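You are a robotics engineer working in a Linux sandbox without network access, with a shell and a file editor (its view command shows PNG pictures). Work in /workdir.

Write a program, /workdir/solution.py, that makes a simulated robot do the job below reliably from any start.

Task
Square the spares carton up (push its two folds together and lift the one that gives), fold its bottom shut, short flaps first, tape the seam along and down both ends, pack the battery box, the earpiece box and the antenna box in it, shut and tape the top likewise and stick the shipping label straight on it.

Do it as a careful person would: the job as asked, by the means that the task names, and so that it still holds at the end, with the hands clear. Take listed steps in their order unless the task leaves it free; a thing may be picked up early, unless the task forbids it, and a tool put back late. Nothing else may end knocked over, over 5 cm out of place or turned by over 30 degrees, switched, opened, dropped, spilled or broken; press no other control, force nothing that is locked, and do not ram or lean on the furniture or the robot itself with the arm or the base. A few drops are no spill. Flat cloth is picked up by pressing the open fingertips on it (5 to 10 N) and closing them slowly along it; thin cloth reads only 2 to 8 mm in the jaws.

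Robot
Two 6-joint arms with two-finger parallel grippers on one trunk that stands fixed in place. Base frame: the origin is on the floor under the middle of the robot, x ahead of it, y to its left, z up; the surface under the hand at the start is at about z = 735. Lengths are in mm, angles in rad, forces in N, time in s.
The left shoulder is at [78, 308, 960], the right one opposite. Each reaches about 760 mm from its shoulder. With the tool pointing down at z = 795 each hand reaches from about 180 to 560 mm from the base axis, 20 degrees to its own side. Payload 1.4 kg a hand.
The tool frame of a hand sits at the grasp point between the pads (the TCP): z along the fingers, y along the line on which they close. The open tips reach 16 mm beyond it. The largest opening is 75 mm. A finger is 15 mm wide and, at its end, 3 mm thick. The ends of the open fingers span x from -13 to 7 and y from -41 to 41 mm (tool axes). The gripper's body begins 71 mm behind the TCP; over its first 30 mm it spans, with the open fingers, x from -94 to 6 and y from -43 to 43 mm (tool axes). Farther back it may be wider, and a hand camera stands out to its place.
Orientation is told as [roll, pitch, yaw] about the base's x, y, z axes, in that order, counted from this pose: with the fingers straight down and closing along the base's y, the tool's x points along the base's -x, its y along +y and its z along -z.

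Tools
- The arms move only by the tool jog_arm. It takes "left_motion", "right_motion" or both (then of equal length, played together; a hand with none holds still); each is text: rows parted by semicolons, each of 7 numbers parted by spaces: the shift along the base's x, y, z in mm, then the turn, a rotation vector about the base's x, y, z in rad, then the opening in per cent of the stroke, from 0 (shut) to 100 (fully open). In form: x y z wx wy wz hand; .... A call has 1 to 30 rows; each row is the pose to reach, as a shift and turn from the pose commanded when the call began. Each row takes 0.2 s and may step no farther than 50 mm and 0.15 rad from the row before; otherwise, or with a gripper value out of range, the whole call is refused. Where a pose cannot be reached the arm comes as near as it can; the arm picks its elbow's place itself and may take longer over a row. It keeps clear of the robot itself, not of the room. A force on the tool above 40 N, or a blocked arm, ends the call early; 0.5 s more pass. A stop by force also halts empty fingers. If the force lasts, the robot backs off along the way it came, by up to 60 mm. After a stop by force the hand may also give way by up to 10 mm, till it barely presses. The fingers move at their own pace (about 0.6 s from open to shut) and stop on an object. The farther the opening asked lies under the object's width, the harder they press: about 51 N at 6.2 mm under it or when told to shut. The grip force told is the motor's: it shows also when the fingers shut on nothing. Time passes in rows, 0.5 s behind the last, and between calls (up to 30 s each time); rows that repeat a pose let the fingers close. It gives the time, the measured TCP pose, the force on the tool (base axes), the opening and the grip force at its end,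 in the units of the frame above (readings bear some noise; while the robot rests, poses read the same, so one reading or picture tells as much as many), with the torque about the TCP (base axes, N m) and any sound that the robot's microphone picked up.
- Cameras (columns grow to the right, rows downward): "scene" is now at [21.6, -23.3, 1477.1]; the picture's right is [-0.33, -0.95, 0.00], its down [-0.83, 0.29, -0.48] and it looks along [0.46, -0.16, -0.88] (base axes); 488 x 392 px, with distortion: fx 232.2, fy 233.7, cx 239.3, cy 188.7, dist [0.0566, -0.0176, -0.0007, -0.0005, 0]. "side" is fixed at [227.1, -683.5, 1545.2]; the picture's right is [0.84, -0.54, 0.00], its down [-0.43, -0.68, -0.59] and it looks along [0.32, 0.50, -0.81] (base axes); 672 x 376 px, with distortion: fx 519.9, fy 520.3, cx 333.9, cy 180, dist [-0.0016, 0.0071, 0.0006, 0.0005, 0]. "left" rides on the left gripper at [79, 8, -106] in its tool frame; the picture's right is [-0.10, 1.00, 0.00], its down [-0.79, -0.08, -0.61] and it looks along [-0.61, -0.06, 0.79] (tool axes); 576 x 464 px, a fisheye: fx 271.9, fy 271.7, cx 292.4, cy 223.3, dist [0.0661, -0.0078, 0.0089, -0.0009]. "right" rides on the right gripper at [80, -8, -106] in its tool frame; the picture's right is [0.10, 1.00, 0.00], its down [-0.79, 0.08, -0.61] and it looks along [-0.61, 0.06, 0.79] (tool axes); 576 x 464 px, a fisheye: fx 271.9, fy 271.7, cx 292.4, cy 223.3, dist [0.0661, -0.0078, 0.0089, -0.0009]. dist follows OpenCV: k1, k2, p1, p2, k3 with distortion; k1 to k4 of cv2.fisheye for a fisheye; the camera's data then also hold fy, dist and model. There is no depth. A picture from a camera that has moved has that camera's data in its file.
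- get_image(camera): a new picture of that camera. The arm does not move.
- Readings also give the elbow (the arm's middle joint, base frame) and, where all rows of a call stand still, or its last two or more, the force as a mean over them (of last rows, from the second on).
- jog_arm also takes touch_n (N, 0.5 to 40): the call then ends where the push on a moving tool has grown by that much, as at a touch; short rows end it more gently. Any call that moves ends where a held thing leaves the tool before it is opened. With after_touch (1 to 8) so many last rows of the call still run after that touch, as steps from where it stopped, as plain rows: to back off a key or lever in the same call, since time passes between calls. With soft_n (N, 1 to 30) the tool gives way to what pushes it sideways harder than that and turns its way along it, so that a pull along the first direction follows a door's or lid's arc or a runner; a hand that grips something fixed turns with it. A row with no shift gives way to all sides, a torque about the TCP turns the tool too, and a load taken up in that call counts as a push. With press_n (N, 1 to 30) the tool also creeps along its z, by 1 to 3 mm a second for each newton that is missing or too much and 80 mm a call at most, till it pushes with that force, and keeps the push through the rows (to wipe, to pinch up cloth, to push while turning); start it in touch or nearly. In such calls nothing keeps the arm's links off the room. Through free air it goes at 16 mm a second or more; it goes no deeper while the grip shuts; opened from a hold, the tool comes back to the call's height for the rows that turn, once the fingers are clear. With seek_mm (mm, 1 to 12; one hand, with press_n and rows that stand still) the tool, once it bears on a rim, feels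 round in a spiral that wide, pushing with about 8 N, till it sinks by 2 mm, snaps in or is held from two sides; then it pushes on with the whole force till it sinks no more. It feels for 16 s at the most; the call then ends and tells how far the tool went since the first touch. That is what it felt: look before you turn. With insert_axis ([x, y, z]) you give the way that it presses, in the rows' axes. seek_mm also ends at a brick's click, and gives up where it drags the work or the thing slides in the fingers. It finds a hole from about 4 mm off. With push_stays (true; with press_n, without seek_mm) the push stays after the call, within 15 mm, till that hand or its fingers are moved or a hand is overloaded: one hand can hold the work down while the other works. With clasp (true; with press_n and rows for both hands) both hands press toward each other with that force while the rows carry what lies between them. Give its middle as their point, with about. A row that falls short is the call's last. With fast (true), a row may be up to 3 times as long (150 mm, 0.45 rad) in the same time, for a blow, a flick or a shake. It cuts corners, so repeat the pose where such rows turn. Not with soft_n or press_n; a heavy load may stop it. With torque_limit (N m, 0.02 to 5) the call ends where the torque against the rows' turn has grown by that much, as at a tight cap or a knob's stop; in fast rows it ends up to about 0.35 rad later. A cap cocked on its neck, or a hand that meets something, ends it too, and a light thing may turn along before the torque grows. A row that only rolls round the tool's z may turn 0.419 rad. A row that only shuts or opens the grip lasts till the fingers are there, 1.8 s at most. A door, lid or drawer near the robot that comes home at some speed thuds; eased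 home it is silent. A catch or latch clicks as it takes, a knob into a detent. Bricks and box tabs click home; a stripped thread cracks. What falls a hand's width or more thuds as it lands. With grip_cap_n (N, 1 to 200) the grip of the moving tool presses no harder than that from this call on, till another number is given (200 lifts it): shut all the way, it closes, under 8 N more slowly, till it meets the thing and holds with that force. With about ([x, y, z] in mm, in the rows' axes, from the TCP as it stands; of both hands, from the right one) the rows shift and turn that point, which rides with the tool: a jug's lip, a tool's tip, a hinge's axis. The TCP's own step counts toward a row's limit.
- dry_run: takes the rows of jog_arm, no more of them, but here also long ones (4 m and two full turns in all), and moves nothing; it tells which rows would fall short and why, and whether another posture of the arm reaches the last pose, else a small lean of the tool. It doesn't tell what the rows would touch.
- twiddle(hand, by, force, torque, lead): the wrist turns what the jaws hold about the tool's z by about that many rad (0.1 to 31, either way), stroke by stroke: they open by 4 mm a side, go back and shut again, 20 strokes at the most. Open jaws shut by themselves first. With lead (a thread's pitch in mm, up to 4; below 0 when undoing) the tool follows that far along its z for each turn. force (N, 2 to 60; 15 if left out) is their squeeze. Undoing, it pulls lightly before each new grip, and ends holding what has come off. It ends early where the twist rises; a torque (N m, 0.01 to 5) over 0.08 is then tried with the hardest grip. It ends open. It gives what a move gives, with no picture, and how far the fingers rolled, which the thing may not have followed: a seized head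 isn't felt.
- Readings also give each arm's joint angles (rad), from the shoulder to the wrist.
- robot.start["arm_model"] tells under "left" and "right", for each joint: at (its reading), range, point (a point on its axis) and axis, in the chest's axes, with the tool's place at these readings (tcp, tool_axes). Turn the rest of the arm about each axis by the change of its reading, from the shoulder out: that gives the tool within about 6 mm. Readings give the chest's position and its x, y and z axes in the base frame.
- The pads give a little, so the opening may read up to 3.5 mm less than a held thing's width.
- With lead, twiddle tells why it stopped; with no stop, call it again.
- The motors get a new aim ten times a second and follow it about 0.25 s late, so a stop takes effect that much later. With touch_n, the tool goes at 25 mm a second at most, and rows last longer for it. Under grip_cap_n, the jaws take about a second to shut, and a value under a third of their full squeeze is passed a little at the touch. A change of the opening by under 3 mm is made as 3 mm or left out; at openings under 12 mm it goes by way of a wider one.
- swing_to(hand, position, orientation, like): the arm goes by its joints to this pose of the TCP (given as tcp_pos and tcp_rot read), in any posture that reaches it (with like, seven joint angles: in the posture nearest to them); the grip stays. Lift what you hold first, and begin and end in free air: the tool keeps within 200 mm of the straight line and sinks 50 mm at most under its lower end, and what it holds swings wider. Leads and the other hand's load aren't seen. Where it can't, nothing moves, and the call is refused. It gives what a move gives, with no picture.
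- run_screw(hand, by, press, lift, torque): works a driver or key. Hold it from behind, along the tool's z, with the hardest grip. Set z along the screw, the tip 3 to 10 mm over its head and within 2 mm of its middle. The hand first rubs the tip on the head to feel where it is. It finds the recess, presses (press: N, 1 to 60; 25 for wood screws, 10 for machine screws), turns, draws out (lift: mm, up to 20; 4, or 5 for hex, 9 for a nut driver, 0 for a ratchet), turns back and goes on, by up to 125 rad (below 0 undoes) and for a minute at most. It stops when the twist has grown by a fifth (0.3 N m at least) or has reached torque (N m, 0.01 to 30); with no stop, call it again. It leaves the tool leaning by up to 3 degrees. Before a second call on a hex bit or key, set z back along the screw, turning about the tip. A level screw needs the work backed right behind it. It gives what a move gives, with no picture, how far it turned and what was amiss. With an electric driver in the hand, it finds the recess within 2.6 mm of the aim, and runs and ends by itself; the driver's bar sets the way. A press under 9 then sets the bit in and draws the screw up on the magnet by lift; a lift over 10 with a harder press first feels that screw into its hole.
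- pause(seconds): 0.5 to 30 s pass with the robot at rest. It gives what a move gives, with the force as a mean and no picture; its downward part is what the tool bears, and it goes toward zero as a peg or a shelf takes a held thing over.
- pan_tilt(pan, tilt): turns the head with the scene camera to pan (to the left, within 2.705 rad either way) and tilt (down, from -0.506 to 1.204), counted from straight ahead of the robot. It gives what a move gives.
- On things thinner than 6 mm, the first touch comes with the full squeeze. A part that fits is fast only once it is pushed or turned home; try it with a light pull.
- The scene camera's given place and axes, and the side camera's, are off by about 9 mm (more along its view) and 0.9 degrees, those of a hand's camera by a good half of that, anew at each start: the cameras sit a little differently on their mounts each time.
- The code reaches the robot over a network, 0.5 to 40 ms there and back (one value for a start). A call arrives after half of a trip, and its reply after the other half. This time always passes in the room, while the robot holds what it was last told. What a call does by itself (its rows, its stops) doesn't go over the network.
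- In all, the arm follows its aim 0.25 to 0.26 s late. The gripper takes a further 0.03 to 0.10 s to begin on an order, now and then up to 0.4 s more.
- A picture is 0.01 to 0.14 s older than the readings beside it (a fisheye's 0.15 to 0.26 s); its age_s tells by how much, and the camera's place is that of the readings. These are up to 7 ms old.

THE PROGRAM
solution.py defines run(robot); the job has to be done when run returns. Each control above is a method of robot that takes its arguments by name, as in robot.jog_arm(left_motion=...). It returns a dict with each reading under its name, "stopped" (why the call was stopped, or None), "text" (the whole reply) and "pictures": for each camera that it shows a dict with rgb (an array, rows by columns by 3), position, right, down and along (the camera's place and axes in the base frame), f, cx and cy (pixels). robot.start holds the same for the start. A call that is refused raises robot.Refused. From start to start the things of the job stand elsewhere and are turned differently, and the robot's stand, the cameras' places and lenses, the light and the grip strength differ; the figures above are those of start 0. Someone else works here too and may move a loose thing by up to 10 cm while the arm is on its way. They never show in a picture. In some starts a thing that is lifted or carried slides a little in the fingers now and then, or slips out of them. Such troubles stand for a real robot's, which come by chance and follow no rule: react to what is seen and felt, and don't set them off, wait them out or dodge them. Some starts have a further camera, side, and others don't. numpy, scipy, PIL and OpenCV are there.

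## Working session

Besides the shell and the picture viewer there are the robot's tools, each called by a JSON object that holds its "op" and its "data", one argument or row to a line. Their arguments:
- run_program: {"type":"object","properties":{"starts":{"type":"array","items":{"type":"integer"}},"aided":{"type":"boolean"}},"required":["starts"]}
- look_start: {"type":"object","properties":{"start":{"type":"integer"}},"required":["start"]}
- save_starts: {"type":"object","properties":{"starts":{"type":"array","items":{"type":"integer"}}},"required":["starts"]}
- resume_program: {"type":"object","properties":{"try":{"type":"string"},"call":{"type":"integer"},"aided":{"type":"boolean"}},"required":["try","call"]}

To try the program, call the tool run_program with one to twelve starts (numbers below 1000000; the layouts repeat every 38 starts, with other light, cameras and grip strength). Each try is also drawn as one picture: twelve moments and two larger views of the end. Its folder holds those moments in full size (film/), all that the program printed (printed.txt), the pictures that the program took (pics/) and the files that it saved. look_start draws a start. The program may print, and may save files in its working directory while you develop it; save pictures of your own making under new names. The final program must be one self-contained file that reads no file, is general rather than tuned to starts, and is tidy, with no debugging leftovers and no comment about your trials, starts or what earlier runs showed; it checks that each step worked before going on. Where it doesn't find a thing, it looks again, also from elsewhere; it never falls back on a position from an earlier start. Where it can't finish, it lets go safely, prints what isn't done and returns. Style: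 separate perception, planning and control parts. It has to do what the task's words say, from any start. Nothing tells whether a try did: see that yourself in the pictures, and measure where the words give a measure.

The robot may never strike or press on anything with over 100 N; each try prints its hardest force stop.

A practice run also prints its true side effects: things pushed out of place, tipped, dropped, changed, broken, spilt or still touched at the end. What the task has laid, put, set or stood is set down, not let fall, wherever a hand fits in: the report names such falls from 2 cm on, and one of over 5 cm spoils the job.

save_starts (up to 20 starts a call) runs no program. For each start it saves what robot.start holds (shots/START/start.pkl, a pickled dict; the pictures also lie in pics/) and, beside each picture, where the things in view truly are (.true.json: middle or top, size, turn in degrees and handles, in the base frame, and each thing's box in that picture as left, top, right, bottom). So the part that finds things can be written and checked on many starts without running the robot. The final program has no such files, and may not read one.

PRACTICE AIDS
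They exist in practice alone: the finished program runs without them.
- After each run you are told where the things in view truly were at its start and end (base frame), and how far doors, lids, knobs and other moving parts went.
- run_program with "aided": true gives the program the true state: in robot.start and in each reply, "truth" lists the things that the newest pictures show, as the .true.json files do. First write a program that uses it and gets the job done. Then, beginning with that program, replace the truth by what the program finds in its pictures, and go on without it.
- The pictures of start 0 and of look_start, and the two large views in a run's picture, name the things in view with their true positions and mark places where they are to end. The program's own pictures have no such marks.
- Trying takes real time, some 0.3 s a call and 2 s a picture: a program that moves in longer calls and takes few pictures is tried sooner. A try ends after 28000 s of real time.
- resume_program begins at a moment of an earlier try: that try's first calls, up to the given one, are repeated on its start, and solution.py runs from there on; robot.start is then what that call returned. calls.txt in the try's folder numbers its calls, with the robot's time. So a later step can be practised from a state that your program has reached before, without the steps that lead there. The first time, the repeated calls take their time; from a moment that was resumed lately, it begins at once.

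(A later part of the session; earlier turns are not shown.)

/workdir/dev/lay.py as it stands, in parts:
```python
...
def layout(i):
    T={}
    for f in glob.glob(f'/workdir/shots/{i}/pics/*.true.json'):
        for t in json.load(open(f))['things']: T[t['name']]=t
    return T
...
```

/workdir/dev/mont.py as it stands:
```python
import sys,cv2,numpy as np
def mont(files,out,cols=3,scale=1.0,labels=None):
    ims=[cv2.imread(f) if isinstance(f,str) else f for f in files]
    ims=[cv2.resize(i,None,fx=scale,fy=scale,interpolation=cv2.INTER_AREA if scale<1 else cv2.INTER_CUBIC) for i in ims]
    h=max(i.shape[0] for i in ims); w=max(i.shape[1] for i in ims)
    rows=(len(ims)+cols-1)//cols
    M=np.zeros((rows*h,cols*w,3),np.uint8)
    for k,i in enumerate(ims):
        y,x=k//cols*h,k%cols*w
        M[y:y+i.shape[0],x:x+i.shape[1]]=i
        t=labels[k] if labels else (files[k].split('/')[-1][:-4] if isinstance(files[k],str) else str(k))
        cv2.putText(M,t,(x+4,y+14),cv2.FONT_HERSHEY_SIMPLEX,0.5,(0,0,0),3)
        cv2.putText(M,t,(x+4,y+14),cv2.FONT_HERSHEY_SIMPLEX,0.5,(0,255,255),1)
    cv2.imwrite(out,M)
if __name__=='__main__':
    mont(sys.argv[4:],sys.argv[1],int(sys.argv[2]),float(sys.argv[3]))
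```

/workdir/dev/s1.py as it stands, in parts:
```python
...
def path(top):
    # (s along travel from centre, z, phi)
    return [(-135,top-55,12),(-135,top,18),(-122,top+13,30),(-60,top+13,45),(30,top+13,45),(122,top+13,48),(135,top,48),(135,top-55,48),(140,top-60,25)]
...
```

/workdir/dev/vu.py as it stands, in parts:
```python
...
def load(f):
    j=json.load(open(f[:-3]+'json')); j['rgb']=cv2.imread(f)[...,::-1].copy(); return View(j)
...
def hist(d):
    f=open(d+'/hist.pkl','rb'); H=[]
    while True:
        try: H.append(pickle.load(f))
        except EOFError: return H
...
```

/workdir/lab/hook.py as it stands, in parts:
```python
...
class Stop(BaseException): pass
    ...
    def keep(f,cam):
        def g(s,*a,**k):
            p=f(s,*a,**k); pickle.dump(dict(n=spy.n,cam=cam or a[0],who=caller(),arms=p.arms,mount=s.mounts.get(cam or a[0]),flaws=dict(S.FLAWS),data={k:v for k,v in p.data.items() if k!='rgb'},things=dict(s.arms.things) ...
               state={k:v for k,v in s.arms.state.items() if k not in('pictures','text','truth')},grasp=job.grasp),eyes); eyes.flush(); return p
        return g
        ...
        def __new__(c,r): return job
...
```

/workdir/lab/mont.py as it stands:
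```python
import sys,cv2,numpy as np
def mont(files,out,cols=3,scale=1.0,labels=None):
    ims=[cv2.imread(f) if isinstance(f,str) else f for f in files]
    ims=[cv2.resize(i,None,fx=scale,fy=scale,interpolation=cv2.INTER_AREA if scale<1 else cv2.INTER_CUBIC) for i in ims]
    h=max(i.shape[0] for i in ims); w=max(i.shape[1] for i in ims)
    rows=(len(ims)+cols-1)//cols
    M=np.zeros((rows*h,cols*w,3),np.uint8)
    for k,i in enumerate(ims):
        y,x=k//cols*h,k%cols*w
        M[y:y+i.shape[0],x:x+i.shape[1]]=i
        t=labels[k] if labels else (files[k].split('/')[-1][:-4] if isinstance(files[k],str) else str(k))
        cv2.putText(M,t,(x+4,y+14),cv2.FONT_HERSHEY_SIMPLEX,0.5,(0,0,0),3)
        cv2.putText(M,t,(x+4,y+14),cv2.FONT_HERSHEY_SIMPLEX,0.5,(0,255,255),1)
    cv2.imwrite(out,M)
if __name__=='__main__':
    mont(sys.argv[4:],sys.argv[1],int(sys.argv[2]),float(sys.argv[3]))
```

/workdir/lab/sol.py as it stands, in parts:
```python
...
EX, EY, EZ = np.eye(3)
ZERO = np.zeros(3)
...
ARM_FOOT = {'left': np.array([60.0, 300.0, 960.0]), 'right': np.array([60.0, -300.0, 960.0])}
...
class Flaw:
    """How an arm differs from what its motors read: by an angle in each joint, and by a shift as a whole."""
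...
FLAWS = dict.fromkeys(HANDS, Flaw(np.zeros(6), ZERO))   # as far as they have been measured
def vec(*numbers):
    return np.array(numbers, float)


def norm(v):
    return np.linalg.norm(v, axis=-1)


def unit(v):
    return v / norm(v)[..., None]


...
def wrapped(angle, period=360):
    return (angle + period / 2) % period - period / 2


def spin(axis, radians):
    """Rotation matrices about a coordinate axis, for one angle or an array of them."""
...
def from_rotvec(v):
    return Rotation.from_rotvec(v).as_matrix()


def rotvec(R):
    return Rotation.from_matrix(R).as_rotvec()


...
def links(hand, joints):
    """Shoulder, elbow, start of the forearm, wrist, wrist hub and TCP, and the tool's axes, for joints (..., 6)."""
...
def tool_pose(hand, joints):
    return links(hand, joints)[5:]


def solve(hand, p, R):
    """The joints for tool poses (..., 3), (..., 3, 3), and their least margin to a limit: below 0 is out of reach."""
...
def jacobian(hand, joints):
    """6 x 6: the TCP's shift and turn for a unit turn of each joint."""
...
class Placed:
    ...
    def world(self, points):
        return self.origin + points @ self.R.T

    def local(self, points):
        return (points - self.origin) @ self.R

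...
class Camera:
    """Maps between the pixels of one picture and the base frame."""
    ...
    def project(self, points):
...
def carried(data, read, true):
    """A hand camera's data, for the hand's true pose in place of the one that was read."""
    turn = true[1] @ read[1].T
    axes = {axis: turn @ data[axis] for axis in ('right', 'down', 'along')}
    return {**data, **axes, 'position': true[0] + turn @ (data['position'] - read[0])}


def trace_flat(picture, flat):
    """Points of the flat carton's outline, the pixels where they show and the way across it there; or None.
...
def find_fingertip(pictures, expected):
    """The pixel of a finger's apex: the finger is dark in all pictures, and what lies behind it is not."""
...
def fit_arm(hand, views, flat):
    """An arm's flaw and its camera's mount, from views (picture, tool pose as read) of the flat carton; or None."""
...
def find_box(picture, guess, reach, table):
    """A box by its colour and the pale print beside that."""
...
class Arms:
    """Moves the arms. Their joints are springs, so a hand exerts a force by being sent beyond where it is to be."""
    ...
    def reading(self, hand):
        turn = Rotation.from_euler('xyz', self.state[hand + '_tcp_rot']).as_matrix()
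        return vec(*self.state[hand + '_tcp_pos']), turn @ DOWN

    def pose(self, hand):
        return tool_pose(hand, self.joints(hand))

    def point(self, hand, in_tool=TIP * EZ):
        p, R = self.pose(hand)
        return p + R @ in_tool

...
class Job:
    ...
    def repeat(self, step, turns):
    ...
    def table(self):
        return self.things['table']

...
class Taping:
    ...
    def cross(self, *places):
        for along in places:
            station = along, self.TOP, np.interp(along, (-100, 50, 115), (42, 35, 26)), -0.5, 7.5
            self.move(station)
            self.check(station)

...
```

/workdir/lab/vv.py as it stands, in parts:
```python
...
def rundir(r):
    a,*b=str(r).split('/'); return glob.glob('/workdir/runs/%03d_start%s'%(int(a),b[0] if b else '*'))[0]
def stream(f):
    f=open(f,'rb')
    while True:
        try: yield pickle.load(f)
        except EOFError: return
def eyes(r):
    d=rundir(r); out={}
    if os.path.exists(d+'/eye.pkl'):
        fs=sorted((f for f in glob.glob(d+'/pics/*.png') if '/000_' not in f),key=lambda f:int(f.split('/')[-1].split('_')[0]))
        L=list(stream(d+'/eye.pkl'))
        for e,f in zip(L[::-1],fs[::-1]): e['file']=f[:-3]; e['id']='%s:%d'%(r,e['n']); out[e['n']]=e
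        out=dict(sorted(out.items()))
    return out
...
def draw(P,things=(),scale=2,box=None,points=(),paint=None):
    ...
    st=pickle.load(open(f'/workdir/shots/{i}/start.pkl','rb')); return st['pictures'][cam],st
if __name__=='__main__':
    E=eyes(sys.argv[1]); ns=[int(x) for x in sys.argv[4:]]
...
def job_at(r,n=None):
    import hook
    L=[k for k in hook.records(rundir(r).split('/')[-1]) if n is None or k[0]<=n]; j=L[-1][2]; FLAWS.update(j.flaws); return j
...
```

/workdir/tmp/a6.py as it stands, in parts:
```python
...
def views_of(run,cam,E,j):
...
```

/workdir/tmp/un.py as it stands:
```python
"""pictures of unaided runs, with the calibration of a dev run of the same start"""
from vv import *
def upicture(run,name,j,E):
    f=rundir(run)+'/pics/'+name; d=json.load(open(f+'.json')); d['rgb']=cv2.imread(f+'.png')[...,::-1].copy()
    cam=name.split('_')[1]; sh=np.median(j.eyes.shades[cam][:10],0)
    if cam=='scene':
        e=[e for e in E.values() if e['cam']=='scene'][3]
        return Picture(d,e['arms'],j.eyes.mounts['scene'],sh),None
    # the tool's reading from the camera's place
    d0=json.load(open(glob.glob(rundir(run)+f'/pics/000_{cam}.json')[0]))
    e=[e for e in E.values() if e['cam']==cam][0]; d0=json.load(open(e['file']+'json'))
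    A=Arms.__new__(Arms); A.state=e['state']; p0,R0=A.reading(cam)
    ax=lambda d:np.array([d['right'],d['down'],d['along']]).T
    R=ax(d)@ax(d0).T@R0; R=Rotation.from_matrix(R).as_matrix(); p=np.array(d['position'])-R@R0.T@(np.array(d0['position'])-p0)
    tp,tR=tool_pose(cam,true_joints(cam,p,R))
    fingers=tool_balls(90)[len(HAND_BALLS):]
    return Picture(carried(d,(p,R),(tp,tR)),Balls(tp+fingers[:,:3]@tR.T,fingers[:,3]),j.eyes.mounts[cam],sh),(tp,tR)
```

```bash
cd /workdir && export OMP_NUM_THREADS=1 PYTHONPATH=$PYTHONPATH:lab:tmp && cat > tmp/c2.py <<'E'
from vv import *
out=[]
for f in sorted(glob.glob('tmp/cal/*.pkl')):
    C=pickle.load(open(f,'rb'))
    for hand,c in C.items():
        flat,true=c['flat'],c['true']
        if not isinstance(true,Tube) or norm(flat.xy-true.xy)>15: print('skip',f,hand); continue
        rows=[]
        for data,read,trace,state in c['views']:
            q=solve(hand,*read)[0]
            if trace is None: rows.append(dict(q=q,read=read,d=None)); continue
            pts,px,ac=trace; row=dict(q=q,read=read,data=data,trace=trace)
            for key,P in (('d',true.world(flat.local(pts))),('de',pts)):
                def miss(v):
                    cam=Camera(carried(data,read,(read[0]+v[:3],from_rotvec(v[3:]/1000)@read[1])))
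                    return ((cam.project(P)-px)*ac).sum(-1)
                r=least_squares(miss,np.zeros(6)); r=least_squares(miss,r.x,loss='soft_l1',f_scale=0.7)
                row[key]=r.x; row['H']=r.jac.T@r.jac; row['res']=r.fun.std(); row['n']=len(px)
            rows.append(row)
        out.append(dict(id=f[8:-4],hand=hand,rows=rows,tips=c['tips'],flat=flat,true=true))
pickle.dump(out,open('tmp/calp.pkl','wb'))
R=np.array([r['res'] for o in out for r in o['rows'] if r['d'] is not None]); print(len(out),len(R),np.percentile(R,(10,50,90,99)))
E=np.array([np.r_[o['flat'].xy-o['true'].xy,wrapped(o['flat'].yaw-o['true'].yaw)] for o in out]); print(E.mean(0),E.std(0))
E
time python3 tmp/c2.py
```

```text
249 2299 [0.6 0.8 1.  1.1]
[1.1 2.8 0.1] [2.2 1.5 0.4]
real	0m55.428s
user	0m55.292s
sys	0m0.092s
```

```bash
cd /workdir && export OMP_NUM_THREADS=1 PYTHONPATH=$PYTHONPATH:lab:tmp && cat > tmp/c3.py <<'E'
from vv import *
np.set_printoptions(precision=2)
D=pickle.load(open('tmp/calp.pkl','rb'))
def grav(hand,q):
    sh,el,fo,wr,hub,p,R=links(hand,q); J=jacobian(hand,q); ax=J[3:].T
    org=[ARM_FOOT[hand],sh,el,wr,hub,hub]
    ms=[((sh+el)/2,1.24,1),((fo+wr)/2,0.85,2),((wr+hub)/2,0.46,3),(hub,0.35,4),(p+R@vec(-44,0,-100),0.7,5),(p+R@vec(60,0,-110),0.08,5)]
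    return np.array([sum(np.cross(c-org[i],-9.81*m*EZ)@ax[i] for c,m,k in ms if k>=i) for i in range(6)])/1000
def skew(v): return np.cross(np.eye(3),v)
def base(hand,r):
    J=jacobian(hand,r['q'])*np.r_[[1]*3,[1000]*3][:,None]*np.pi/180
    d=r['data']; C=Camera(d); arm=C.position-r['read'][0]
    Ms=np.r_[C.R,np.zeros((3,3))]
    Mr=np.r_[np.cross(C.R.T,-arm).T,1000*C.R]*np.pi/180
    return J,np.c_[J,np.eye(6)[:,:3],Ms,Mr]
for o in D:
    last=None
    for r in o['rows']:
        r['dq']=r['q']-last if last is not None else np.zeros(6); last=r['q']
        if r['d'] is not None: r['J'],r['A']=base(o['hand'],r); r['g']=grav(o['hand'],r['q'])
SP=np.r_[2,2,3,5,4,5,8,8,8,3.2,3.2,5.5,.35,.35,.35]
def fit(feat,floor=(0.5,2),joint=0.0,sp=SP,key='d',more=None):
    """global features; marginal likelihood"""
    XtX=0;Xty=0;yy=0;ld=0;n=0;keep=[]
    for o in D:
        rs=[r for r in o['rows'] if r['d'] is not None]
        A=np.vstack([r['A'] if more is None else np.c_[r['A'],more(o,r)] for r in rs]); y=np.concatenate([r[key] for r in rs])
        X=np.vstack([feat(o,r) for r in rs])
        from scipy.linalg import block_diag
        N=block_diag(*[np.linalg.inv(r['H'])*9+np.diag(np.repeat(floor,3)**2.)+(r['J']*np.square(joint))@r['J'].T for r in rs])
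        s=np.r_[sp,np.ones(A.shape[1]-len(sp))]
        K=N+(A*s**2)@A.T; W=np.linalg.inv(K)
        XtX=XtX+X.T@W@X;Xty=Xty+X.T@W@y;yy+=y@W@y;ld+=np.linalg.slogdet(K)[1];n+=len(y);keep.append((A,W,X,y,s,rs,N))
    b=np.linalg.solve(XtX+1e-6*np.eye(len(XtX)),Xty); chi=yy-b@Xty
    th=np.array([s**2*(A.T@W@(y-X@b)) for A,W,X,y,s,_,_ in keep])
    for (A,W,X,y,s,rs,N),t in zip(keep,th):
        for r,e in zip(rs,(y-X@b-A@t).reshape(-1,6)): r['e']=e
    return dict(b=b,se=np.sqrt(np.diag(np.linalg.inv(XtX+1e-6*np.eye(len(XtX))))),chi=chi/n,nll=(chi+ld)/n,th=th)
if __name__=='__main__':
  F={'none':lambda o,r:np.zeros((6,1)),
   'mean':lambda o,r:r['A'],
   'grav':lambda o,r:(r['J']*r['g'])[:,1:],
   'sign':lambda o,r:(r['J']*np.tanh(r['g']/0.05))[:,1:],
   'dq':lambda o,r:(r['J']*np.tanh(r['dq']/0.03)),
   'all':lambda o,r:np.c_[(r['J']*r['g'])[:,1:],(r['J']*np.tanh(r['g']/0.05))[:,1:],r['J']*np.tanh(r['dq']/0.03)]}
  for k,f in F.items():
    x=fit(f); E=np.array([r['e'] for o in D for r in o['rows'] if r['d'] is not None])
    print(k,round(x['chi'],2),round(x['nll'],3),x['b'],'\n   res',1.48*np.median(np.abs(E),0),'\n   mean',x['th'].mean(0),'\n   sd',x['th'].std(0))
  G=np.array([r['g'] for o in D for r in o['rows'] if r['d'] is not None]); print(G.mean(0),G.std(0))
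E
time python3 tmp/c3.py
```

```text
Traceback (most recent call last):
  File "/workdir/tmp/c3.py", line 47, in <module>
    x=fit(f); E=np.array([r['e'] for o in D for r in o['rows'] if r['d'] is not None])
  File "/workdir/tmp/c3.py", line 27, in fit
    A=np.vstack([r['A'] if more is None else np.c_[r['A'],more(o,r)] for r in rs]); y=np.concatenate([r[key] for r in rs])
ValueError: need at least one array to concatenate

real	0m2.529s
user	0m2.492s
sys	0m0.036s
```

```bash
cd /workdir && export OMP_NUM_THREADS=1 PYTHONPATH=$PYTHONPATH:lab:tmp && sed -i "s/^D=pickle.load(open('tmp\/calp.pkl','rb'))/D=[o for o in pickle.load(open('tmp\/calp.pkl','rb')) if sum(r['d'] is not None for r in o['rows'])>=5]/" tmp/c3.py && time python3 tmp/c3.py
```

```text
none 4.03 7.455 [0.] 
   res [ 3.38  3.38  2.99  9.97 12.7   8.84] 
   mean [-0.2  -0.59  1.08 -0.16 -0.05 -0.13  4.95  1.29 -3.07  0.17  1.36  0.14  0.   -0.03 -0.03] 
   sd [0.67 0.79 0.97 2.13 1.43 2.15 8.81 4.55 4.61 3.31 3.03 7.05 0.35 0.29 0.26]
mean 4.01 7.438 [-0.21 -0.63  1.11 -0.16 -0.05  2.02  5.19  1.33 -3.29 -4.42  1.52  0.04  0.01  1.29 -1.74] 
   res [ 3.41  3.37  3.02 10.   12.69  8.82] 
   mean [-0. -0.  0. -0. -0.  0.  0.  0. -0. -0.  0.  0.  0.  0. -0.] 
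   sd [0.67 0.79 0.97 2.13 1.43 2.15 8.8  4.55 4.62 3.3  3.04 7.03 0.35 0.29 0.26]
grav 3.57 6.998 [ 0.08 -0.05  0.83  1.15  2.32] 
   res [ 3.08  3.24  3.28 10.03 12.4   8.48] 
   mean [-0.18 -1.59  1.69 -0.41 -0.01 -0.11  5.9   1.39 -0.96  0.44 -0.02  1.97  0.11 -0.04 -0.05] 
   sd [0.67 0.66 0.9  2.13 1.46 2.16 8.69 4.7  5.22 3.25 2.94 6.95 0.34 0.29 0.25]
sign 3.83 7.255 [-0.55  1.31  0.23  0.16  0.2 ] 
   res [ 3.31  3.36  3.18  9.86 12.31  8.4 ] 
   mean [-0.2  -0.    0.   -0.54 -0.02 -0.12  5.24  1.26 -0.53  0.3   0.59  0.68  0.01 -0.04 -0.04] 
   sd [0.66 0.75 0.92 2.14 1.44 2.17 8.83 4.58 5.18 3.31 3.02 7.12 0.34 0.29 0.26]
dq 3.05 6.474 [-0.33 -0.09 -0.09 -0.25 -0.35 -0.72] 
   res [ 3.09  3.03  3.01  9.02 11.83  7.33] 
   mean [-0.16 -0.27  0.36  0.32 -0.01  0.49  3.46  1.82 -2.66 -0.02  0.28  1.03 -0.04 -0.    0.  ] 
   sd [0.71 0.8  0.89 2.11 1.45 2.15 8.77 4.49 4.43 3.29 2.88 7.   0.33 0.28 0.25]
all 2.78 6.205 [ 0.08 -0.03  0.6   0.14  1.87 -1.24  0.94  0.07  0.14 -0.07 -0.31 -0.13 -0.05 -0.17 -0.32 -0.7 ] 
   res [ 3.12  2.88  3.15  9.09 11.59  6.96] 
   mean [-0.16 -0.    0.   -0.04 -0.01  0.48  4.65  1.64 -1.71  0.23 -0.11  1.69  0.03 -0.02 -0.02] 
   sd [0.68 0.63 0.85 2.11 1.45 2.16 8.7  4.57 4.89 3.24 2.88 6.94 0.33 0.28 0.24]
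[ 0.    6.87  5.22  0.45 -0.04 -0.  ] [0.   2.74 0.74 0.47 0.26 0.04]
real	0m2.963s
user	0m2.911s
sys	0m0.052s
```

```bash
cd /workdir && export OMP_NUM_THREADS=1 PYTHONPATH=$PYTHONPATH:lab:tmp && cat > tmp/c4.py <<'E'
from c3 import *
def frames(hand,q):
    sh,el,fo,wr,hub,p,R=links(hand,q)
    R1=spin(2,q[0]);R2=R1@spin(1,q[1]);R3=R2@spin(1,q[2]);R4=R3@spin(1,q[3]);R5=R4@spin(2,-q[4])
    return [(ARM_FOOT[hand],np.eye(3)),(sh,R1),(el,R2),(wr,R3),(hub,R4),(hub,R5),(hub,R)],p
for o in D:
    for r in o['rows']:
        if r['d'] is None: continue
        F,p=frames(o['hand'],r['q'])
        r['T']=np.hstack([np.r_[R,np.zeros((3,3))] for c,R in F])
        r['Q']=np.hstack([np.r_[np.cross(R.T,p-c).T,1000*R]*np.pi/180 for c,R in F])
g=lambda o,r:np.c_[(r['J']*r['g'])[:,1:],(r['J']*np.tanh(r['g']/0.05))[:,3:],r['J']*np.tanh(r['dq']/0.03)]
M={'none':None,
 'len2':lambda o,r:r['T']*2,
 'len5':lambda o,r:r['T']*5,
 'tilt.5':lambda o,r:r['Q']*.5,
 'tilt1':lambda o,r:r['Q']*1,
 'base tilt':lambda o,r:r['Q'][:,:3]*1,
 'tool tilt':lambda o,r:r['Q'][:,-3:]*1,
 'gain':lambda o,r:r['J']*r['q']*1,
 'sin1':lambda o,r:np.c_[r['J']*np.sin(r['q']),r['J']*np.cos(r['q'])]*.7,
 'sin2':lambda o,r:np.c_[r['J']*np.sin(2*r['q']),r['J']*np.cos(2*r['q'])]*.5,
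 'play':lambda o,r:r['J']*np.tanh(r['dq']/0.03)*.3,
 'flex':lambda o,r:r['J']*r['g']*vec(0,.1,.1,1,1,1),
}
if __name__=='__main__':
  for k,m in M.items():
    x=fit(g,more=m); E=np.array([r['e'] for o in D for r in o['rows'] if r['d'] is not None])
    print(k,round(x['chi'],2),round(x['nll'],3),'res',1.48*np.median(np.abs(E),0),'sd',x['th'].std(0)[15:].round(1))
E
time python3 tmp/c4.py
```

```text
none 2.78 6.213 res [ 3.1   2.88  3.15  9.1  11.63  6.94] sd []
len2 2.3 5.89 res [ 2.78  2.62  2.9   8.37 11.5   6.99] sd [0.3 0.1 0.1 1.  0.2 0.1 0.1 0.2 1.1 1.  0.2 0.2 0.9 0.2 0.7 0.4 0.9 0.7 0.4 0.5 0.4]
len5 2.07 5.888 res [ 2.8   2.65  2.82  8.63 11.04  7.01] sd [0.6 0.3 0.3 0.9 0.1 0.3 0.2 0.1 0.8 0.8 0.1 0.2 0.9 0.1 0.5 0.5 0.6 0.5 0.5 0.5 0.5]
tilt.5 1.96 5.763 res [ 2.81  2.63  2.79  7.77 10.23  6.12] sd [0.7 0.8 0.1 0.8 0.1 0.1 0.7 0.  0.7 0.6 0.  0.7 0.7 0.5 0.  0.  0.7 0.  0.5 0.5 0. ]
tilt1 1.84 5.882 res [2.74 2.55 2.75 7.7  9.87 6.15] sd [0.4 0.5 0.1 0.6 0.1 0.2 0.4 0.1 0.4 0.3 0.1 0.5 0.5 0.8 0.1 0.1 0.4 0.1 0.3 0.3 0.1]
base tilt 2.43 5.969 res [ 2.89  2.89  2.84  8.29 10.23  6.7 ] sd [0.4 0.5 0.1]
tool tilt 2.75 6.254 res [ 3.12  2.89  3.16  9.02 11.64  7.01] sd [0.3 0.3 0.1]
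gain 2.19 6.008 res [ 2.79  2.65  2.85  8.25 10.93  6.57] sd [0.4 0.5 0.6 0.7 0.4 0.1]
sin1 1.89 5.74 res [ 2.7   2.67  2.8   7.88 10.34  5.99] sd [0.7 0.6 0.8 0.8 0.7 0.3 0.7 0.9 0.9 0.9 1.  0.7]
sin2 1.76 5.709 res [ 2.69  2.57  2.75  7.97 10.    5.9 ] sd [0.7 0.6 0.7 0.8 0.7 0.6 0.5 0.8 0.7 0.8 0.6 0.7]
play 2.22 5.926 res [ 2.98  2.76  3.04  8.16 11.08  6.36] sd [0.6 0.5 0.6 0.6 0.7 1. ]
flex 2.45 6.041 res [ 2.96  2.81  3.11  8.59 11.51  6.88] sd [0.  0.6 1.2 0.4 0.8 0.6]
real	0m4.672s
user	0m4.621s
sys	0m0.048s
```

```bash
cd /workdir && export OMP_NUM_THREADS=1 PYTHONPATH=$PYTHONPATH:lab:tmp && cat > tmp/c5.py <<'E'
from c4 import *
from scipy.linalg import block_diag,cho_factor,cho_solve
# variance components by EM-like fixed point
G={}
for i in range(6): G['off%d'%i]=('s',lambda r,i=i:r['A'][:,i:i+1],2)
for i in range(3): G['shift%d'%i]=('s',lambda r,i=i:r['A'][:,6+i:7+i],5)
G['mxy']=('s',lambda r:r['A'][:,9:11],3);G['mz']=('s',lambda r:r['A'][:,11:12],5);G['mr']=('s',lambda r:r['A'][:,12:],.35)
G['len']=('s',lambda r:r['T'][:,3:18],1);G['btilt']=('s',lambda r:r['Q'][:,:2],.3);G['tilt']=('s',lambda r:r['Q'][:,3:18],.2)
G['gain']=('s',lambda r:r['J']*r['q'],.3);G['sin1']=('s',lambda r:np.c_[r['J']*np.sin(r['q']),r['J']*np.cos(r['q'])],.3)
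G['sin2']=('s',lambda r:np.c_[r['J']*np.sin(2*r['q']),r['J']*np.cos(2*r['q'])],.2)
G['play']=('s',lambda r:r['J']*np.tanh(r['dq']/0.03),.2)
G['flex']=('s',lambda r:r['J']*r['g']*vec(0,.1,.1,1,1,1),.3)
G['H']=('v',lambda r:np.linalg.cholesky(np.linalg.inv(r['H'])),4)
for i in range(6): G['jn%d'%i]=('v',lambda r,i=i:r['J'][:,i:i+1],.2)
def run(G,g,iters=25):
    S_=[]
    for o in D:
        rs=[r for r in o['rows'] if r['d'] is not None]
        Z=[np.vstack([f(r) for r in rs]) if t=='s' else block_diag(*[f(r) for r in rs]) for t,f,_ in G.values()]
        S_.append((Z,[z@z.T for z in Z],np.vstack([g(o,r) for r in rs]),np.concatenate([r['d'] for r in rs])))
    v=np.array([s for _,_,s in G.values()])**2.
    for it in range(iters):
        Ws=[np.linalg.inv(sum(a*k for a,k in zip(v,K))) for Z,K,X,y in S_]
        XtX=sum(X.T@W@X for W,(Z,K,X,y) in zip(Ws,S_))+1e-6*np.eye(S_[0][2].shape[1]); b=np.linalg.solve(XtX,sum(X.T@W@y for W,(Z,K,X,y) in zip(Ws,S_)))
        num=0;den=0;nll=0;n=0
        for W,(Z,K,X,y) in zip(Ws,S_):
            u=W@(y-X@b); num=num+np.array([u@k@u for k in K]); den=den+np.array([(W*k).sum() for k in K]); nll+=u@(y-X@b)-np.linalg.slogdet(W)[1]; n+=len(y)
        v=v*num/den
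    print(round(nll/n,3),{k:round(float(x),2) for k,x in zip(G,np.sqrt(v))}); print(b,'\n',np.sqrt(np.diag(np.linalg.inv(XtX))))
if __name__=='__main__':
    run(G,lambda o,r:np.c_[g(o,r),r['A'][:,[1,2,3,6,8,9,10,11]]])
    run({k:v for k,v in G.items() if k not in('len','btilt','tilt','gain','sin1','sin2','play','flex')},lambda o,r:np.zeros((6,1)))
E
time python3 tmp/c5.py
```

```text
4.901 {'off0': 0.57, 'off1': 0.07, 'off2': 0.18, 'off3': 2.04, 'off4': 1.42, 'off5': 2.15, 'shift0': 8.21, 'shift1': 4.37, 'shift2': 1.5, 'mxy': 2.87, 'mz': 6.59, 'mr': 0.33, 'len': 0.93, 'btilt': 0.36, 'tilt': 0.1, 'gain': 0.01, 'sin1': 0.04, 'sin2': 0.05, 'play': 0.04, 'flex': 0.01, 'H': 3.23, 'jn0': 0.23, 'jn1': 0.15, 'jn2': 0.09, 'jn3': 0.22, 'jn4': 0.24, 'jn5': 0.34}
[ 0.04 -0.03  0.54  0.05  3.04  0.04  0.15 -0.13 -0.35 -0.16 -0.13 -0.22 -0.37 -0.7  -0.52  0.74 -0.11  3.33 -1.35  0.15 -0.55  2.18] 
 [0.   0.01 0.03 0.08 1.95 0.02 0.02 0.13 0.01 0.01 0.01 0.01 0.01 0.03 0.07 0.07 0.14 0.57 0.29 0.21 0.23 0.47]
5.216 {'off0': 0.58, 'off1': 0.36, 'off2': 0.71, 'off3': 1.98, 'off4': 1.38, 'off5': 2.1, 'shift0': 8.57, 'shift1': 5.27, 'shift2': 2.73, 'mxy': 3.03, 'mz': 7.42, 'mr': 0.33, 'H': 3.43, 'jn0': 0.34, 'jn1': 0.25, 'jn2': 0.11, 'jn3': 0.37, 'jn4': 0.35, 'jn5': 0.54}
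[0.] 
 [1000.]
real	0m8.067s
user	0m7.819s
sys	0m0.147s
```

```bash
cd /workdir && export OMP_NUM_THREADS=1 PYTHONPATH=$PYTHONPATH:lab:tmp && cat > tmp/c6.py <<'E'
from c5 import *
SD={'off0': 0.57, 'off1': 0.07, 'off2': 0.18, 'off3': 2.04, 'off4': 1.42, 'off5': 2.15, 'shift0': 8.21, 'shift1': 4.37, 'shift2': 1.5, 'mxy': 2.87, 'mz': 6.59, 'mr': 0.33, 'len': 0.93, 'btilt': 0.36, 'tilt': 0.1, 'gain': 0.01, 'sin1': 0.04, 'sin2': 0.05, 'play': 0.04, 'flex': 0.01, 'H': 3.23, 'jn0': 0.23, 'jn1': 0.15, 'jn2': 0.09, 'jn3': 0.22, 'jn4': 0.24, 'jn5': 0.34}
B=vec(0.04,-0.03,0.54,0.05,3.04,0.04,0.15,-0.13,-0.35,-0.16,-0.13,-0.22,-0.37,-0.7,-0.52,0.74,-0.11,3.33,-1.35,0.15,-0.55,2.18)
gg=lambda o,r:np.c_[g(o,r),r['A'][:,[1,2,3,6,8,9,10,11]]]
# target poses
TG={h:{} for h in HANDS}
for rid in ('136/3991','136/3995','136/3999','138/5031','138/5029'):
    for n,name,kw,st,who in stream(rundir(rid)+'/hist.pkl'):
        for h in HANDS:
            if h+'_motion' in kw and st[h+'_tcp_pos'][2]<930 and 'survey' not in who:
                A=Arms.__new__(Arms); A.state=st; read=A.reading(h)
                k='box' if who.startswith('grip_box') else 'gun' if 'gun' in who else 'label' if 'peel' in who else 'carton'
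                TG[h].setdefault(k,[]).append(read)
def target(h,read):
    r=dict(q=solve(h,*read)[0],read=read,dq=np.zeros(6)); r['J']=jacobian(h,r['q'])*np.r_[[1]*3,[1000]*3][:,None]*np.pi/180
    r['A']=np.c_[r['J'],np.eye(6)[:,:3],np.zeros((6,6))]; r['g']=grav(h,r['q']); F,p=frames(h,r['q'])
    r['T']=np.hstack([np.r_[R,np.zeros((3,3))] for c,R in F]); r['Q']=np.hstack([np.r_[np.cross(R.T,p-c).T,1000*R]*np.pi/180 for c,R in F]); return r
rng=np.random.default_rng(0)
TG={h:{k:[target(h,v[i]) for i in rng.choice(len(v),20)] for k,v in t.items()} for h,t in TG.items()}
def tiprows(r):
    p,R=r['read']; ap=p+vec((5,-39.5,15.5),(5,39.5,15.5))@R.T; out=np.zeros((4,15)); p0=Camera(r['data']).project(ap)
    for i in range(6):
        v=np.eye(6)[i]*.01; out[:,9+i]=((Camera(r['data'],(v[:3],from_rotvec(np.radians(v[3:])))).project(ap)-p0)/.01).ravel()
    return out,p0
def evaluate(name,sp,mean=np.zeros(15),h=9,jn=np.zeros(6),play=np.zeros(6),twice=False):
    res={}
    for o in D[::2]:
        rs=[r for r in o['rows'] if r['d'] is not None]
        if twice:
            o2=rng.choice([x for x in D if x['hand']==o['hand']]); rs=rs+[r for r in o2['rows'] if r['d'] is not None]
        A=np.vstack([r['A'] for r in rs]); T,_=tiprows(rs[0])
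        N=block_diag(*[np.linalg.inv(r['H'])*h**2+(r['J']*jn**2)@r['J'].T for r in rs]); Wn=np.linalg.inv(N)
        P=np.linalg.inv(A.T@Wn@A+T.T@T+np.diag(sp**-2.)); L=P@A.T@Wn; Lt=P@T.T
        ym=np.concatenate([gg(o,r)@B-r['J']@(play*np.sign(r['dq'])) for r in rs]); tm=T[:,9:12]@B[-3:]
        thm=mean+L@(ym-A@mean)+Lt@(tm-T@mean)
        parts={}
        for k,(t,f,_) in G.items():
            Z=np.vstack([f(r) for r in rs]) if t=='s' else block_diag(*[f(r) for r in rs]); parts[k]=L@Z
            if k in('mxy','mz','mr'): parts[k]=parts[k]+Lt@f(dict(A=T))
        for key,tg in TG[o['hand']].items():
            for r in tg[:8]:
                var=((r['A']@Lt*1.0)**2).sum(1)
                for k,(t,f,_) in G.items(): var=var+SD[k]**2*((r['A']@parts[k]-(f(r) if t=='s' else 0))**2).sum(1)
                res.setdefault(o['hand'][0]+key,[]).append(np.r_[(r['A']@thm-gg(o,r)@B)[:3],np.sqrt(var[:3])])
    print(name); print('  '+'\n  '.join('%s bias %s sd %s'%(k,np.mean(v,0)[:3].round(1),np.mean(v,0)[3:].round(1)) for k,v in sorted(res.items())))
if __name__=='__main__':
  D[:]=[D[i] for i in rng.permutation(len(D))]
  evaluate('now',SP)
  sp=np.r_[.7,.3,.4,2.2,1.5,2.2,9,5,3,3.2,3.2,6,.35,.35,.35]; mean=np.r_[0,-.25,.6,.15,0,0,3,0,-1.5,[0]*6]
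  evaluate('prior',sp,mean)
  evaluate('prior h25',sp,mean,25)
  evaluate('prior jn',sp,mean,3.5,vec(.35,.25,.12,.37,.35,.55))
  evaluate('prior jn play',sp,mean,3.5,vec(.25,.18,.1,.25,.25,.35),B[8:14])
  evaluate('twice prior h25',sp,mean,25,twice=True)
  evaluate('twice prior jn play',sp,mean,3.5,vec(.25,.18,.1,.25,.25,.35),B[8:14],True)
E
time python3 tmp/c6.py
```

```text
now
  lbox bias [-0.5 -0.5 -1.9] sd [2.3 2.  3. ]
  lcarton bias [-0.  -0.9 -1.4] sd [1.9 1.9 2.7]
  llabel bias [ 0.2 -0.2  1. ] sd [3.1 2.3 3.6]
  rcarton bias [-0.9  0.1 -1.5] sd [1.6 1.8 1.9]
  rgun bias [-1.2  0.2 -0.2] sd [3.2 1.9 3.3]
prior
  lbox bias [-0.1 -0.6 -1.8] sd [1.9 1.9 2.6]
  lcarton bias [ 0.2 -1.  -1.3] sd [1.8 1.7 2.3]
  llabel bias [ 1.  -0.5  0.7] sd [2.4 2.  2.8]
  rcarton bias [-0.8  0.1 -1.7] sd [1.6 1.7 1.7]
  rgun bias [-1.2  0.2 -0.7] sd [2.8 1.9 2.9]
prior h25
  lbox bias [-0.5  0.1 -0.8] sd [2.3 1.9 2.2]
  lcarton bias [-0.2 -0.4 -0.3] sd [2.  1.8 2.1]
  llabel bias [0.7 0.2 1.4] sd [2.7 2.1 2.6]
  rcarton bias [-0.9  0.  -1. ] sd [1.8 1.8 1.6]
  rgun bias [-1.3 -0.  -0.1] sd [2.9 1.9 2.8]
prior jn
  lbox bias [-0.2 -0.1  0.2] sd [1.5 1.5 1.5]
  lcarton bias [-0.2 -0.6  0.8] sd [1.4 1.5 1.6]
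  llabel bias [ 1.1 -0.2  2.5] sd [1.7 1.6 2. ]
  rcarton bias [-0.2  0.1 -0.2] sd [1.1 1.1 1.3]
  rgun bias [-0.3  0.2  0.8] sd [2.1 1.9 2.6]
prior jn play
  lbox bias [-0.3  0.3 -0. ] sd [1.5 1.5 1.5]
  lcarton bias [ 0.1 -0.3  0.5] sd [1.4 1.5 1.5]
  llabel bias [0.8 0.  1.8] sd [1.7 1.6 2.1]
  rcarton bias [-0.1  0.2  0.1] sd [1.2 1.1 1.3]
  rgun bias [-0.3 -0.2  1.1] sd [2.2 1.8 2.6]
twice prior h25
  lbox bias [-0.3 -0.2 -1.3] sd [1.9 1.6 2. ]
  lcarton bias [-0.1 -0.6 -0.8] sd [1.6 1.5 1.8]
  llabel bias [ 0.8 -0.1  1.1] sd [2.3 1.7 2.4]
  rcarton bias [-0.9  0.1 -1.3] sd [1.6 1.6 1.4]
  rgun bias [-1.3  0.1 -0.4] sd [2.5 1.7 2.7]
twice prior jn play
  lbox bias [-0.3  0.3 -0.1] sd [1.3 1.3 1.4]
  lcarton bias [ 0.1 -0.3  0.5] sd [1.2 1.3 1.4]
  llabel bias [0.9 0.  1.7] sd [1.6 1.4 1.9]
  rcarton bias [0.  0.2 0.1] sd [1.  1.  1.3]
  rgun bias [-0.3 -0.2  1. ] sd [1.9 1.7 2.6]
real	0m8.820s
user	0m8.494s
sys	0m0.112s
```

```bash
cd /workdir && export OMP_NUM_THREADS=1 PYTHONPATH=$PYTHONPATH:lab:tmp && cat > tmp/a7.py <<'E'
from a6 import *
j=job_at('138/5031'); E=eyes('138/5031'); flat=j.layout.start
st=pickle.load(open('runs/139_start5031/st.pkl','rb')); A=j.arms; A.state=st[0]; print('dev',A.point('left'))
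for run in('138/5031','137/5031'):
    FLAWS['left']=Flaw(np.zeros(6),ZERO)
    V=views_of(run,'left',E,j); fl,m=fit_arm('left',V,flat); print(fl.angles*57.3,fl.shift,m[0],rotvec(m[1])*57.3)
    FLAWS['left']=fl; j.eyes.mounts['left']=m; print(A.point('left'))
ims=[]
for a,b in ((394,397),(405,408),(416,419),(427,430),(438,441),(449,452),(460,463),(471,474)):
    P,_=upicture('137/5031',f'{a}_scene',j,E)
    box=find_box(P,Box(j.table.x+190,j.table.y-190,0,'earpiece box'),300,j.table)
    H,(p,R)=upicture('137/5031',f'{b}_left',j,E)
    hb=find_box(H,box,25,j.table); ims.append(draw(H,[box],0.7))
    print(a,box.spot,hb and hb.spot,'tip',box.local(p+TIP*R[:,2]))
mont(ims[:4],'tmp/m.png',4,1)
E
python3 tmp/a7.py
```

```text
dev [558.4 235.1 753.3]
[-0.1 -0.5  0.1  1.8 -1.   2.2] [ 13.9  -3.  -12.2] [-4.6 -2.3 -2.8] [-0.5 -0.3  0.1]
[558.4 235.1 753.3]
[ 2.1 -1.8  4.8 -1.5 -0.7  3.9] [  4.4 -15.7   5. ] [-4.6 -2.7  4.1] [-0.5 -0.3  0.2]
[534.  243.9 762.7]
394 [458.1 266.8  27.9] [438.2 263.7  30. ] tip [-19.6  -0.9  85.1]
405 [504.  247.3 206.4] [488.4 241.1  28.4] tip [18.5  0.7 82.2]
416 [516.5 254.   26.1] [502.  248.2  27.6] tip [-15.5  -2.8  82.1]
427 [509.8 237.2  52.7] [497.6 237.1  54.5] tip [-18.2   2.   82.1]
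438 [521.8 241.6  53. ] [511.1 245.7  54.6] tip [-19.3  -0.7  81.8]
449 [513.  249.6  50.7] [504.6 247.2  52.5] tip [-18.4  -0.   81.5]
460 [503.1 261.1  46. ] [488.2 262.9  48.3] tip [-16.6  -0.7  82.3]
471 [498.2 264.8  45.4] [481.6 267.   48.5] tip [-20.4  -0.9  83.5]
```

```bash
cd /workdir && export OMP_NUM_THREADS=1 PYTHONPATH=$PYTHONPATH:lab:tmp && cat > tmp/fit2.py <<'E'
from vv import *
def fit2(hand, traces, first, tips, sp=(.7,.3,.4,2.2,1.5,2.2), mean=(0,-.25,.6,.15,0,0), sh=(9,5,3), shm=(3,0,-1.5), jn=(.35,.25,.12,.37,.35,.55), h=3.5, info=None):
    data0,(p,R)=first
    apexes = p + vec((5, -39.5, 15.5), (5, 39.5, 15.5)) @ R.T
    spreads = np.r_[np.radians(sp), sh, 3.2, 3.2, 6, np.radians([0.35] * 3)]; means=np.r_[np.radians(mean),shm,[0]*6]
    def named(values):
        angles, shift, place, turn = np.split(means+values * spreads, (6, 9, 12))
        return Flaw(angles, shift), (place, from_rotvec(turn))
    def miss(flaw,mount,data,read,trace,more=0):
        points,pixels,across=trace
        p, R = tool_pose(hand, solve(hand, *read)[0] + flaw.angles+more)
        return ((Camera(carried(data, read, (p + flaw.shift, R)), mount).project(points) - pixels) * across).sum(-1)/h
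    z=named(np.zeros(15))
    Ss=[np.column_stack([miss(*z,*t,m)-miss(*z,*t) for m in np.diag(np.radians(jn))]) for t in traces]
    def rest(m,S):
        u=np.linalg.solve(S.T@S+np.eye(6),S.T@m); return np.r_[m-S@u,u]
    def all_misses(values):
        pixels = Camera(data0, named(values)[1]).project(apexes)
        return np.concatenate([rest(miss(*named(values),*t),S) for t,S in zip(traces,Ss)]+[values] + [a - b for a, b in zip(pixels, tips) if b is not None])
    r = least_squares(all_misses, np.zeros(len(spreads)))
    if info is not None:
        info['u']=np.array([rest(miss(*named(r.x),*t),S)[-6:] for t,S in zip(traces,Ss)]); info['res']=np.array([h*rest(miss(*named(r.x),*t),S)[:-6].std() for t,S in zip(traces,Ss)]); info['x']=r.x; info['tips']=r.fun[-4:]
        info['raw']=h*np.concatenate([miss(*named(r.x),*t) for t in traces]).std()
    return named(r.x)
OLD=dict(sp=(2,2,3,5,4,5),mean=[0]*6,sh=[8]*3,shm=[0]*3,jn=[0]*6,h=9)
E
cat > tmp/a8.py <<'E'
from a6 import *
from fit2 import *
j=job_at('138/5031'); E=eyes('138/5031'); flat=j.layout.start
st=pickle.load(open('runs/139_start5031/st.pkl','rb')); A=j.arms; A.state=st[0]
for run in('138/5031','137/5031'):
    FLAWS['left']=Flaw(np.zeros(6),ZERO)
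    V=views_of(run,'left',E,j); T=[(P.data,read,t) for P,read in V if (t:=trace_flat(P,flat))]
    first,(p,R)=V[0]; ex=first.camera.project(p+vec((5,-39.5,15.5),(5,39.5,15.5))@R.T); tips=[find_fingertip([P for P,_ in V],px) for px in ex]; print(tips,ex.ravel())
    for kw in (OLD,{}):
        FLAWS['left']=Flaw(np.zeros(6),ZERO); I={}
        fl,m=fit2('left',T,(first.data,(p,R)),tips,info=I,**kw); print(fl.angles*57.3,fl.shift,m[0],rotvec(m[1])*57.3,I['res'],I['tips'],norm(I['u']))
        FLAWS['left']=fl; print('    ',A.point('left'))
E
python3 tmp/a8.py
```

```text
[array([227.4, 202.9]), array([374.9, 190.8])] [218.1 199.  365.5 186.7]
[-0.1 -0.5  0.1  1.8 -1.   2.2] [ 13.9  -3.  -12.2] [-4.6 -2.3 -2.8] [-0.5 -0.3  0.1] [1.8 3.  2.4 3.5 5.4 3.1 3.2 3.9 2.8 2.1] [ 1.6 -1.4 -0.9 -1.3] [0. 0. 0. 0. 0. 0. 0. 0. 0. 0.]
     [558.4 235.1 753.3]
[ 0.3 -0.4  0.7  1.  -2.   2.9] [  0.6 -10.9  -2.2] [-5.2 -1.4  0.8] [ 0.2 -0.   0.2] [0.9 1.2 1.  1.  1.1 0.9 0.6 1.  1.  0.9] [-0.4 -0.2  0.4 -0.7] [2.7 4.  1.3 2.1 3.2 3.4 3.6 2.2 3.7 1.6]
     [544.1 234.8 761.5]
[array([227.2, 202.9]), array([374.9, 190.6])] [218.1 199.  365.5 186.7]
[ 2.1 -1.8  4.9 -1.5 -0.7  3.9] [  4.4 -15.7   5. ] [-4.6 -2.7  4.1] [-0.5 -0.3  0.2] [4.4 3.1 2.7 2.6 2.7 2.2 4.8 1.7 2.5 2.1] [-1.5 -1.5  2.8 -2.2] [0. 0. 0. 0. 0. 0. 0. 0. 0. 0.]
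     [534.  243.9 762.7]
[ 0.2 -0.8  1.1  1.2 -2.2  2.5] [  4.3 -10.    0.9] [-5.2 -2.1  1.7] [-0.   0.   0.3] [0.9 0.9 1.  0.9 1.  0.9 0.9 1.  1.  0.8] [-0.7 -0.1  1.  -0.6] [4.8 2.4 6.1 4.3 2.5 2.2 5.7 5.2 3.7 2.1]
     [545.3 235.3 765.2]
```

```bash
cd /workdir && export OMP_NUM_THREADS=1 PYTHONPATH=$PYTHONPATH:lab:tmp && cat > tmp/a9.py <<'E'
from fit2 import *
L=sorted(pickle.load(open('tmp/hover0.pkl','rb'))+pickle.load(open('tmp/hover1.pkl','rb')),key=lambda r:(r[0],r[1]))
H={}
for x in L: H.setdefault(x[0],[]).append(x)
if not os.path.exists('tmp/hv.pkl'):
  out={}
  for rid,xs in H.items():
    E=eyes(rid); out[rid]=[(x,E[x[1]]) for x in xs if x[-1] is not None]
  pickle.dump(out,open('tmp/hv.pkl','wb'))
H=pickle.load(open('tmp/hv.pkl','rb'))
V={'old':OLD,'new':{},'jn1.5':dict(jn=1.5*vec(.35,.25,.12,.37,.35,.55)),'flatjn':dict(jn=[.35]*6),'nomean':dict(jn=[.35]*6,sp=(.7,.5,.8,2.2,1.5,2.2),mean=[0]*6,shm=[0]*3),'simple':dict(jn=[.35]*6,sp=(.7,.7,.7,2,2,2),mean=[0]*6,shm=[0]*3)}
res={k:[] for k in V}; tp={k:[] for k in V}
for rid,xs in H.items():
    f='tmp/cal/'+rundir(rid).split('/')[-1]+'.pkl'
    if not os.path.exists(f): continue
    c=pickle.load(open(f,'rb'))['left']; T=[v[:3] for v in c['views'] if v[2]]
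    if len(T)<5: continue
    for k,kw in V.items():
        FLAWS['left']=Flaw(np.zeros(6),ZERO)
        fl,m=fit2('left',T,c['views'][0][:2],c['tips'],**kw)
        for (rid,n,box,t,p,R,who,hb),e in xs:
            cam0=Camera(e['data'],e['mount']); FLAWS['left']=fl; A=Arms.__new__(Arms); A.state=e['state']
            cam=Camera(carried(e['data'],(p,R),A.pose('left')),m)
            ray=cam.R@cam0.R.T@(hb.origin+14*EZ-cam0.position); q=cam.position+ray*(TABLE+14-cam.position[2])/ray[2]
            f=unit((-R[:,0]+R[:,2])*vec(1,1,0)); s=np.cross(EZ,f); d=q-t.origin-np.r_[c['flat'].xy-c['true'].xy,0]
            res[k].append((d@f,d@s)); tp[k].append(A.pose('left')[0]-p)
for k in V: r=np.array(res[k]); print(k,len(r),r.mean(0),r.std(0),np.abs(r).max(0),'change',np.mean(tp[k],0),np.std(tp[k],0))
E
time python3 tmp/a9.py
```

```text
old 204 [-2.9 -1.6] [4.7 3.3] [23.5 15. ] change [-0.  0. -0.] [0. 0. 0.]
new 204 [-1.5 -1.3] [4.6 3. ] [18.7 10.6] change [-1.7  1.   2.3] [2.8 1.5 2. ]
jn1.5 204 [-1.7 -1.4] [4.6 3. ] [18.6 10.4] change [-1.7  0.9  2.2] [2.8 1.6 2.1]
flatjn 204 [-1.4 -1.3] [4.5 3. ] [19.1 10.8] change [-1.7  1.1  2.2] [2.8 1.5 2. ]
nomean 204 [-1.5 -1.2] [4.5 3. ] [19.6 10.6] change [-1.7  1.2  2.2] [2.7 1.5 2. ]
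simple 204 [-1.5 -1.2] [4.5 3. ] [19.7 10.6] change [-1.6  1.2  2.2] [2.7 1.5 2. ]
real	0m47.801s
user	0m47.725s
sys	0m0.060s
```

```bash
cd /workdir && export OMP_NUM_THREADS=1 PYTHONPATH=$PYTHONPATH:lab:tmp && cat > tmp/a10.py <<'E'
from fit2 import *
kw=dict(jn=[.35]*6,sp=(.7,.7,.7,2,2,2),mean=[0]*6,shm=[0]*3)
U=[];RW=[];RS=[]
for f in sorted(glob.glob('tmp/cal/*.pkl')):
  for hand,c in pickle.load(open(f,'rb')).items():
    T=[v[:3] for v in c['views'] if v[2]]
    if len(T)<5: print(f[8:-4],hand,len(T),end='; '); continue
    I={}; fit2(hand,T,c['views'][0][:2],c['tips'],info=I,**kw)
    U+=list(norm(I['u'])); RW.append(I['raw']); RS+=list(I['res'])
    if norm(I['u']).max()>7 or I['raw']>6 or I['res'].max()>2.2 or np.abs(I['x']).max()>3.3 or any(t is None for t in c['tips']) or np.abs(I['tips']).max()>2: print('\n',f[8:-4],hand,len(T),norm(I['u']).max().round(1),I['raw'].round(1),I['res'].max().round(1),np.abs(I['x']).max().round(1),np.abs(I['x']).argmax(),[t is None for t in c['tips']],np.abs(I['tips']).max().round(1),end='')
print();print(np.percentile(U,(50,90,99,100)),np.percentile(RW,(50,90,99,100)),np.percentile(RS,(50,90,99,100)))
E
python3 tmp/a10.py & cat > tmp/c7.py <<'E'
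from c6 import *
D[:]=[D[i] for i in rng.permutation(len(D))]
evaluate('simple',np.r_[.7,.7,.7,2,2,2,9,5,3,3.2,3.2,6,.35,.35,.35],np.zeros(15),3.5,np.full(6,.35))
E
python3 tmp/c7.py > tmp/c7.txt; wait; cat tmp/c7.txt
```

```text
 103_start28 left 9 2.2 2.0 1.1 4.2 11 [False, False] 0.4
 103_start32 left 10 4.5 3.2 1.4 2.5 8 [False, False] 2.6
 104_start28 left 10 2.2 1.9 1.1 4.3 11 [False, False] 0.6127_start0 left 0; 127_start0 right 1; 127_start1045 left 1; 127_start1045 right 2; 127_start11 left 0; 127_start11 right 0; 127_start15 left 1; 127_start15 right 2; 127_start18 left 1; 127_start18 right 1; 127_start2004 left 0; 127_start2004 right 2; 127_start2006 left 1; 127_start2006 right 0; 127_start27 left 1; 127_start27 right 1; 127_start35 left 4; 127_start35 right 2; 127_start4 left 2; 127_start4 right 0; 
 133_start28 left 10 2.1 2.3 1.1 4.3 11 [False, False] 0.5
[1.5 2.7 4.1 6.1] [2.2 3.2 4.2 4.9] [0.9 1.1 1.2 2.2]
simple
  lbox bias [-0.3  0.1  0. ] sd [1.5 1.5 1.5]
  lcarton bias [-0.7 -0.6  0.4] sd [1.4 1.6 1.6]
  llabel bias [ 0.9 -0.1  2.4] sd [1.8 1.6 2.1]
  rcarton bias [-0.2  0.2 -0.2] sd [1.1 1.2 1.4]
  rgun bias [-0.8 -0.   0.5] sd [2.  2.  2.8]
```

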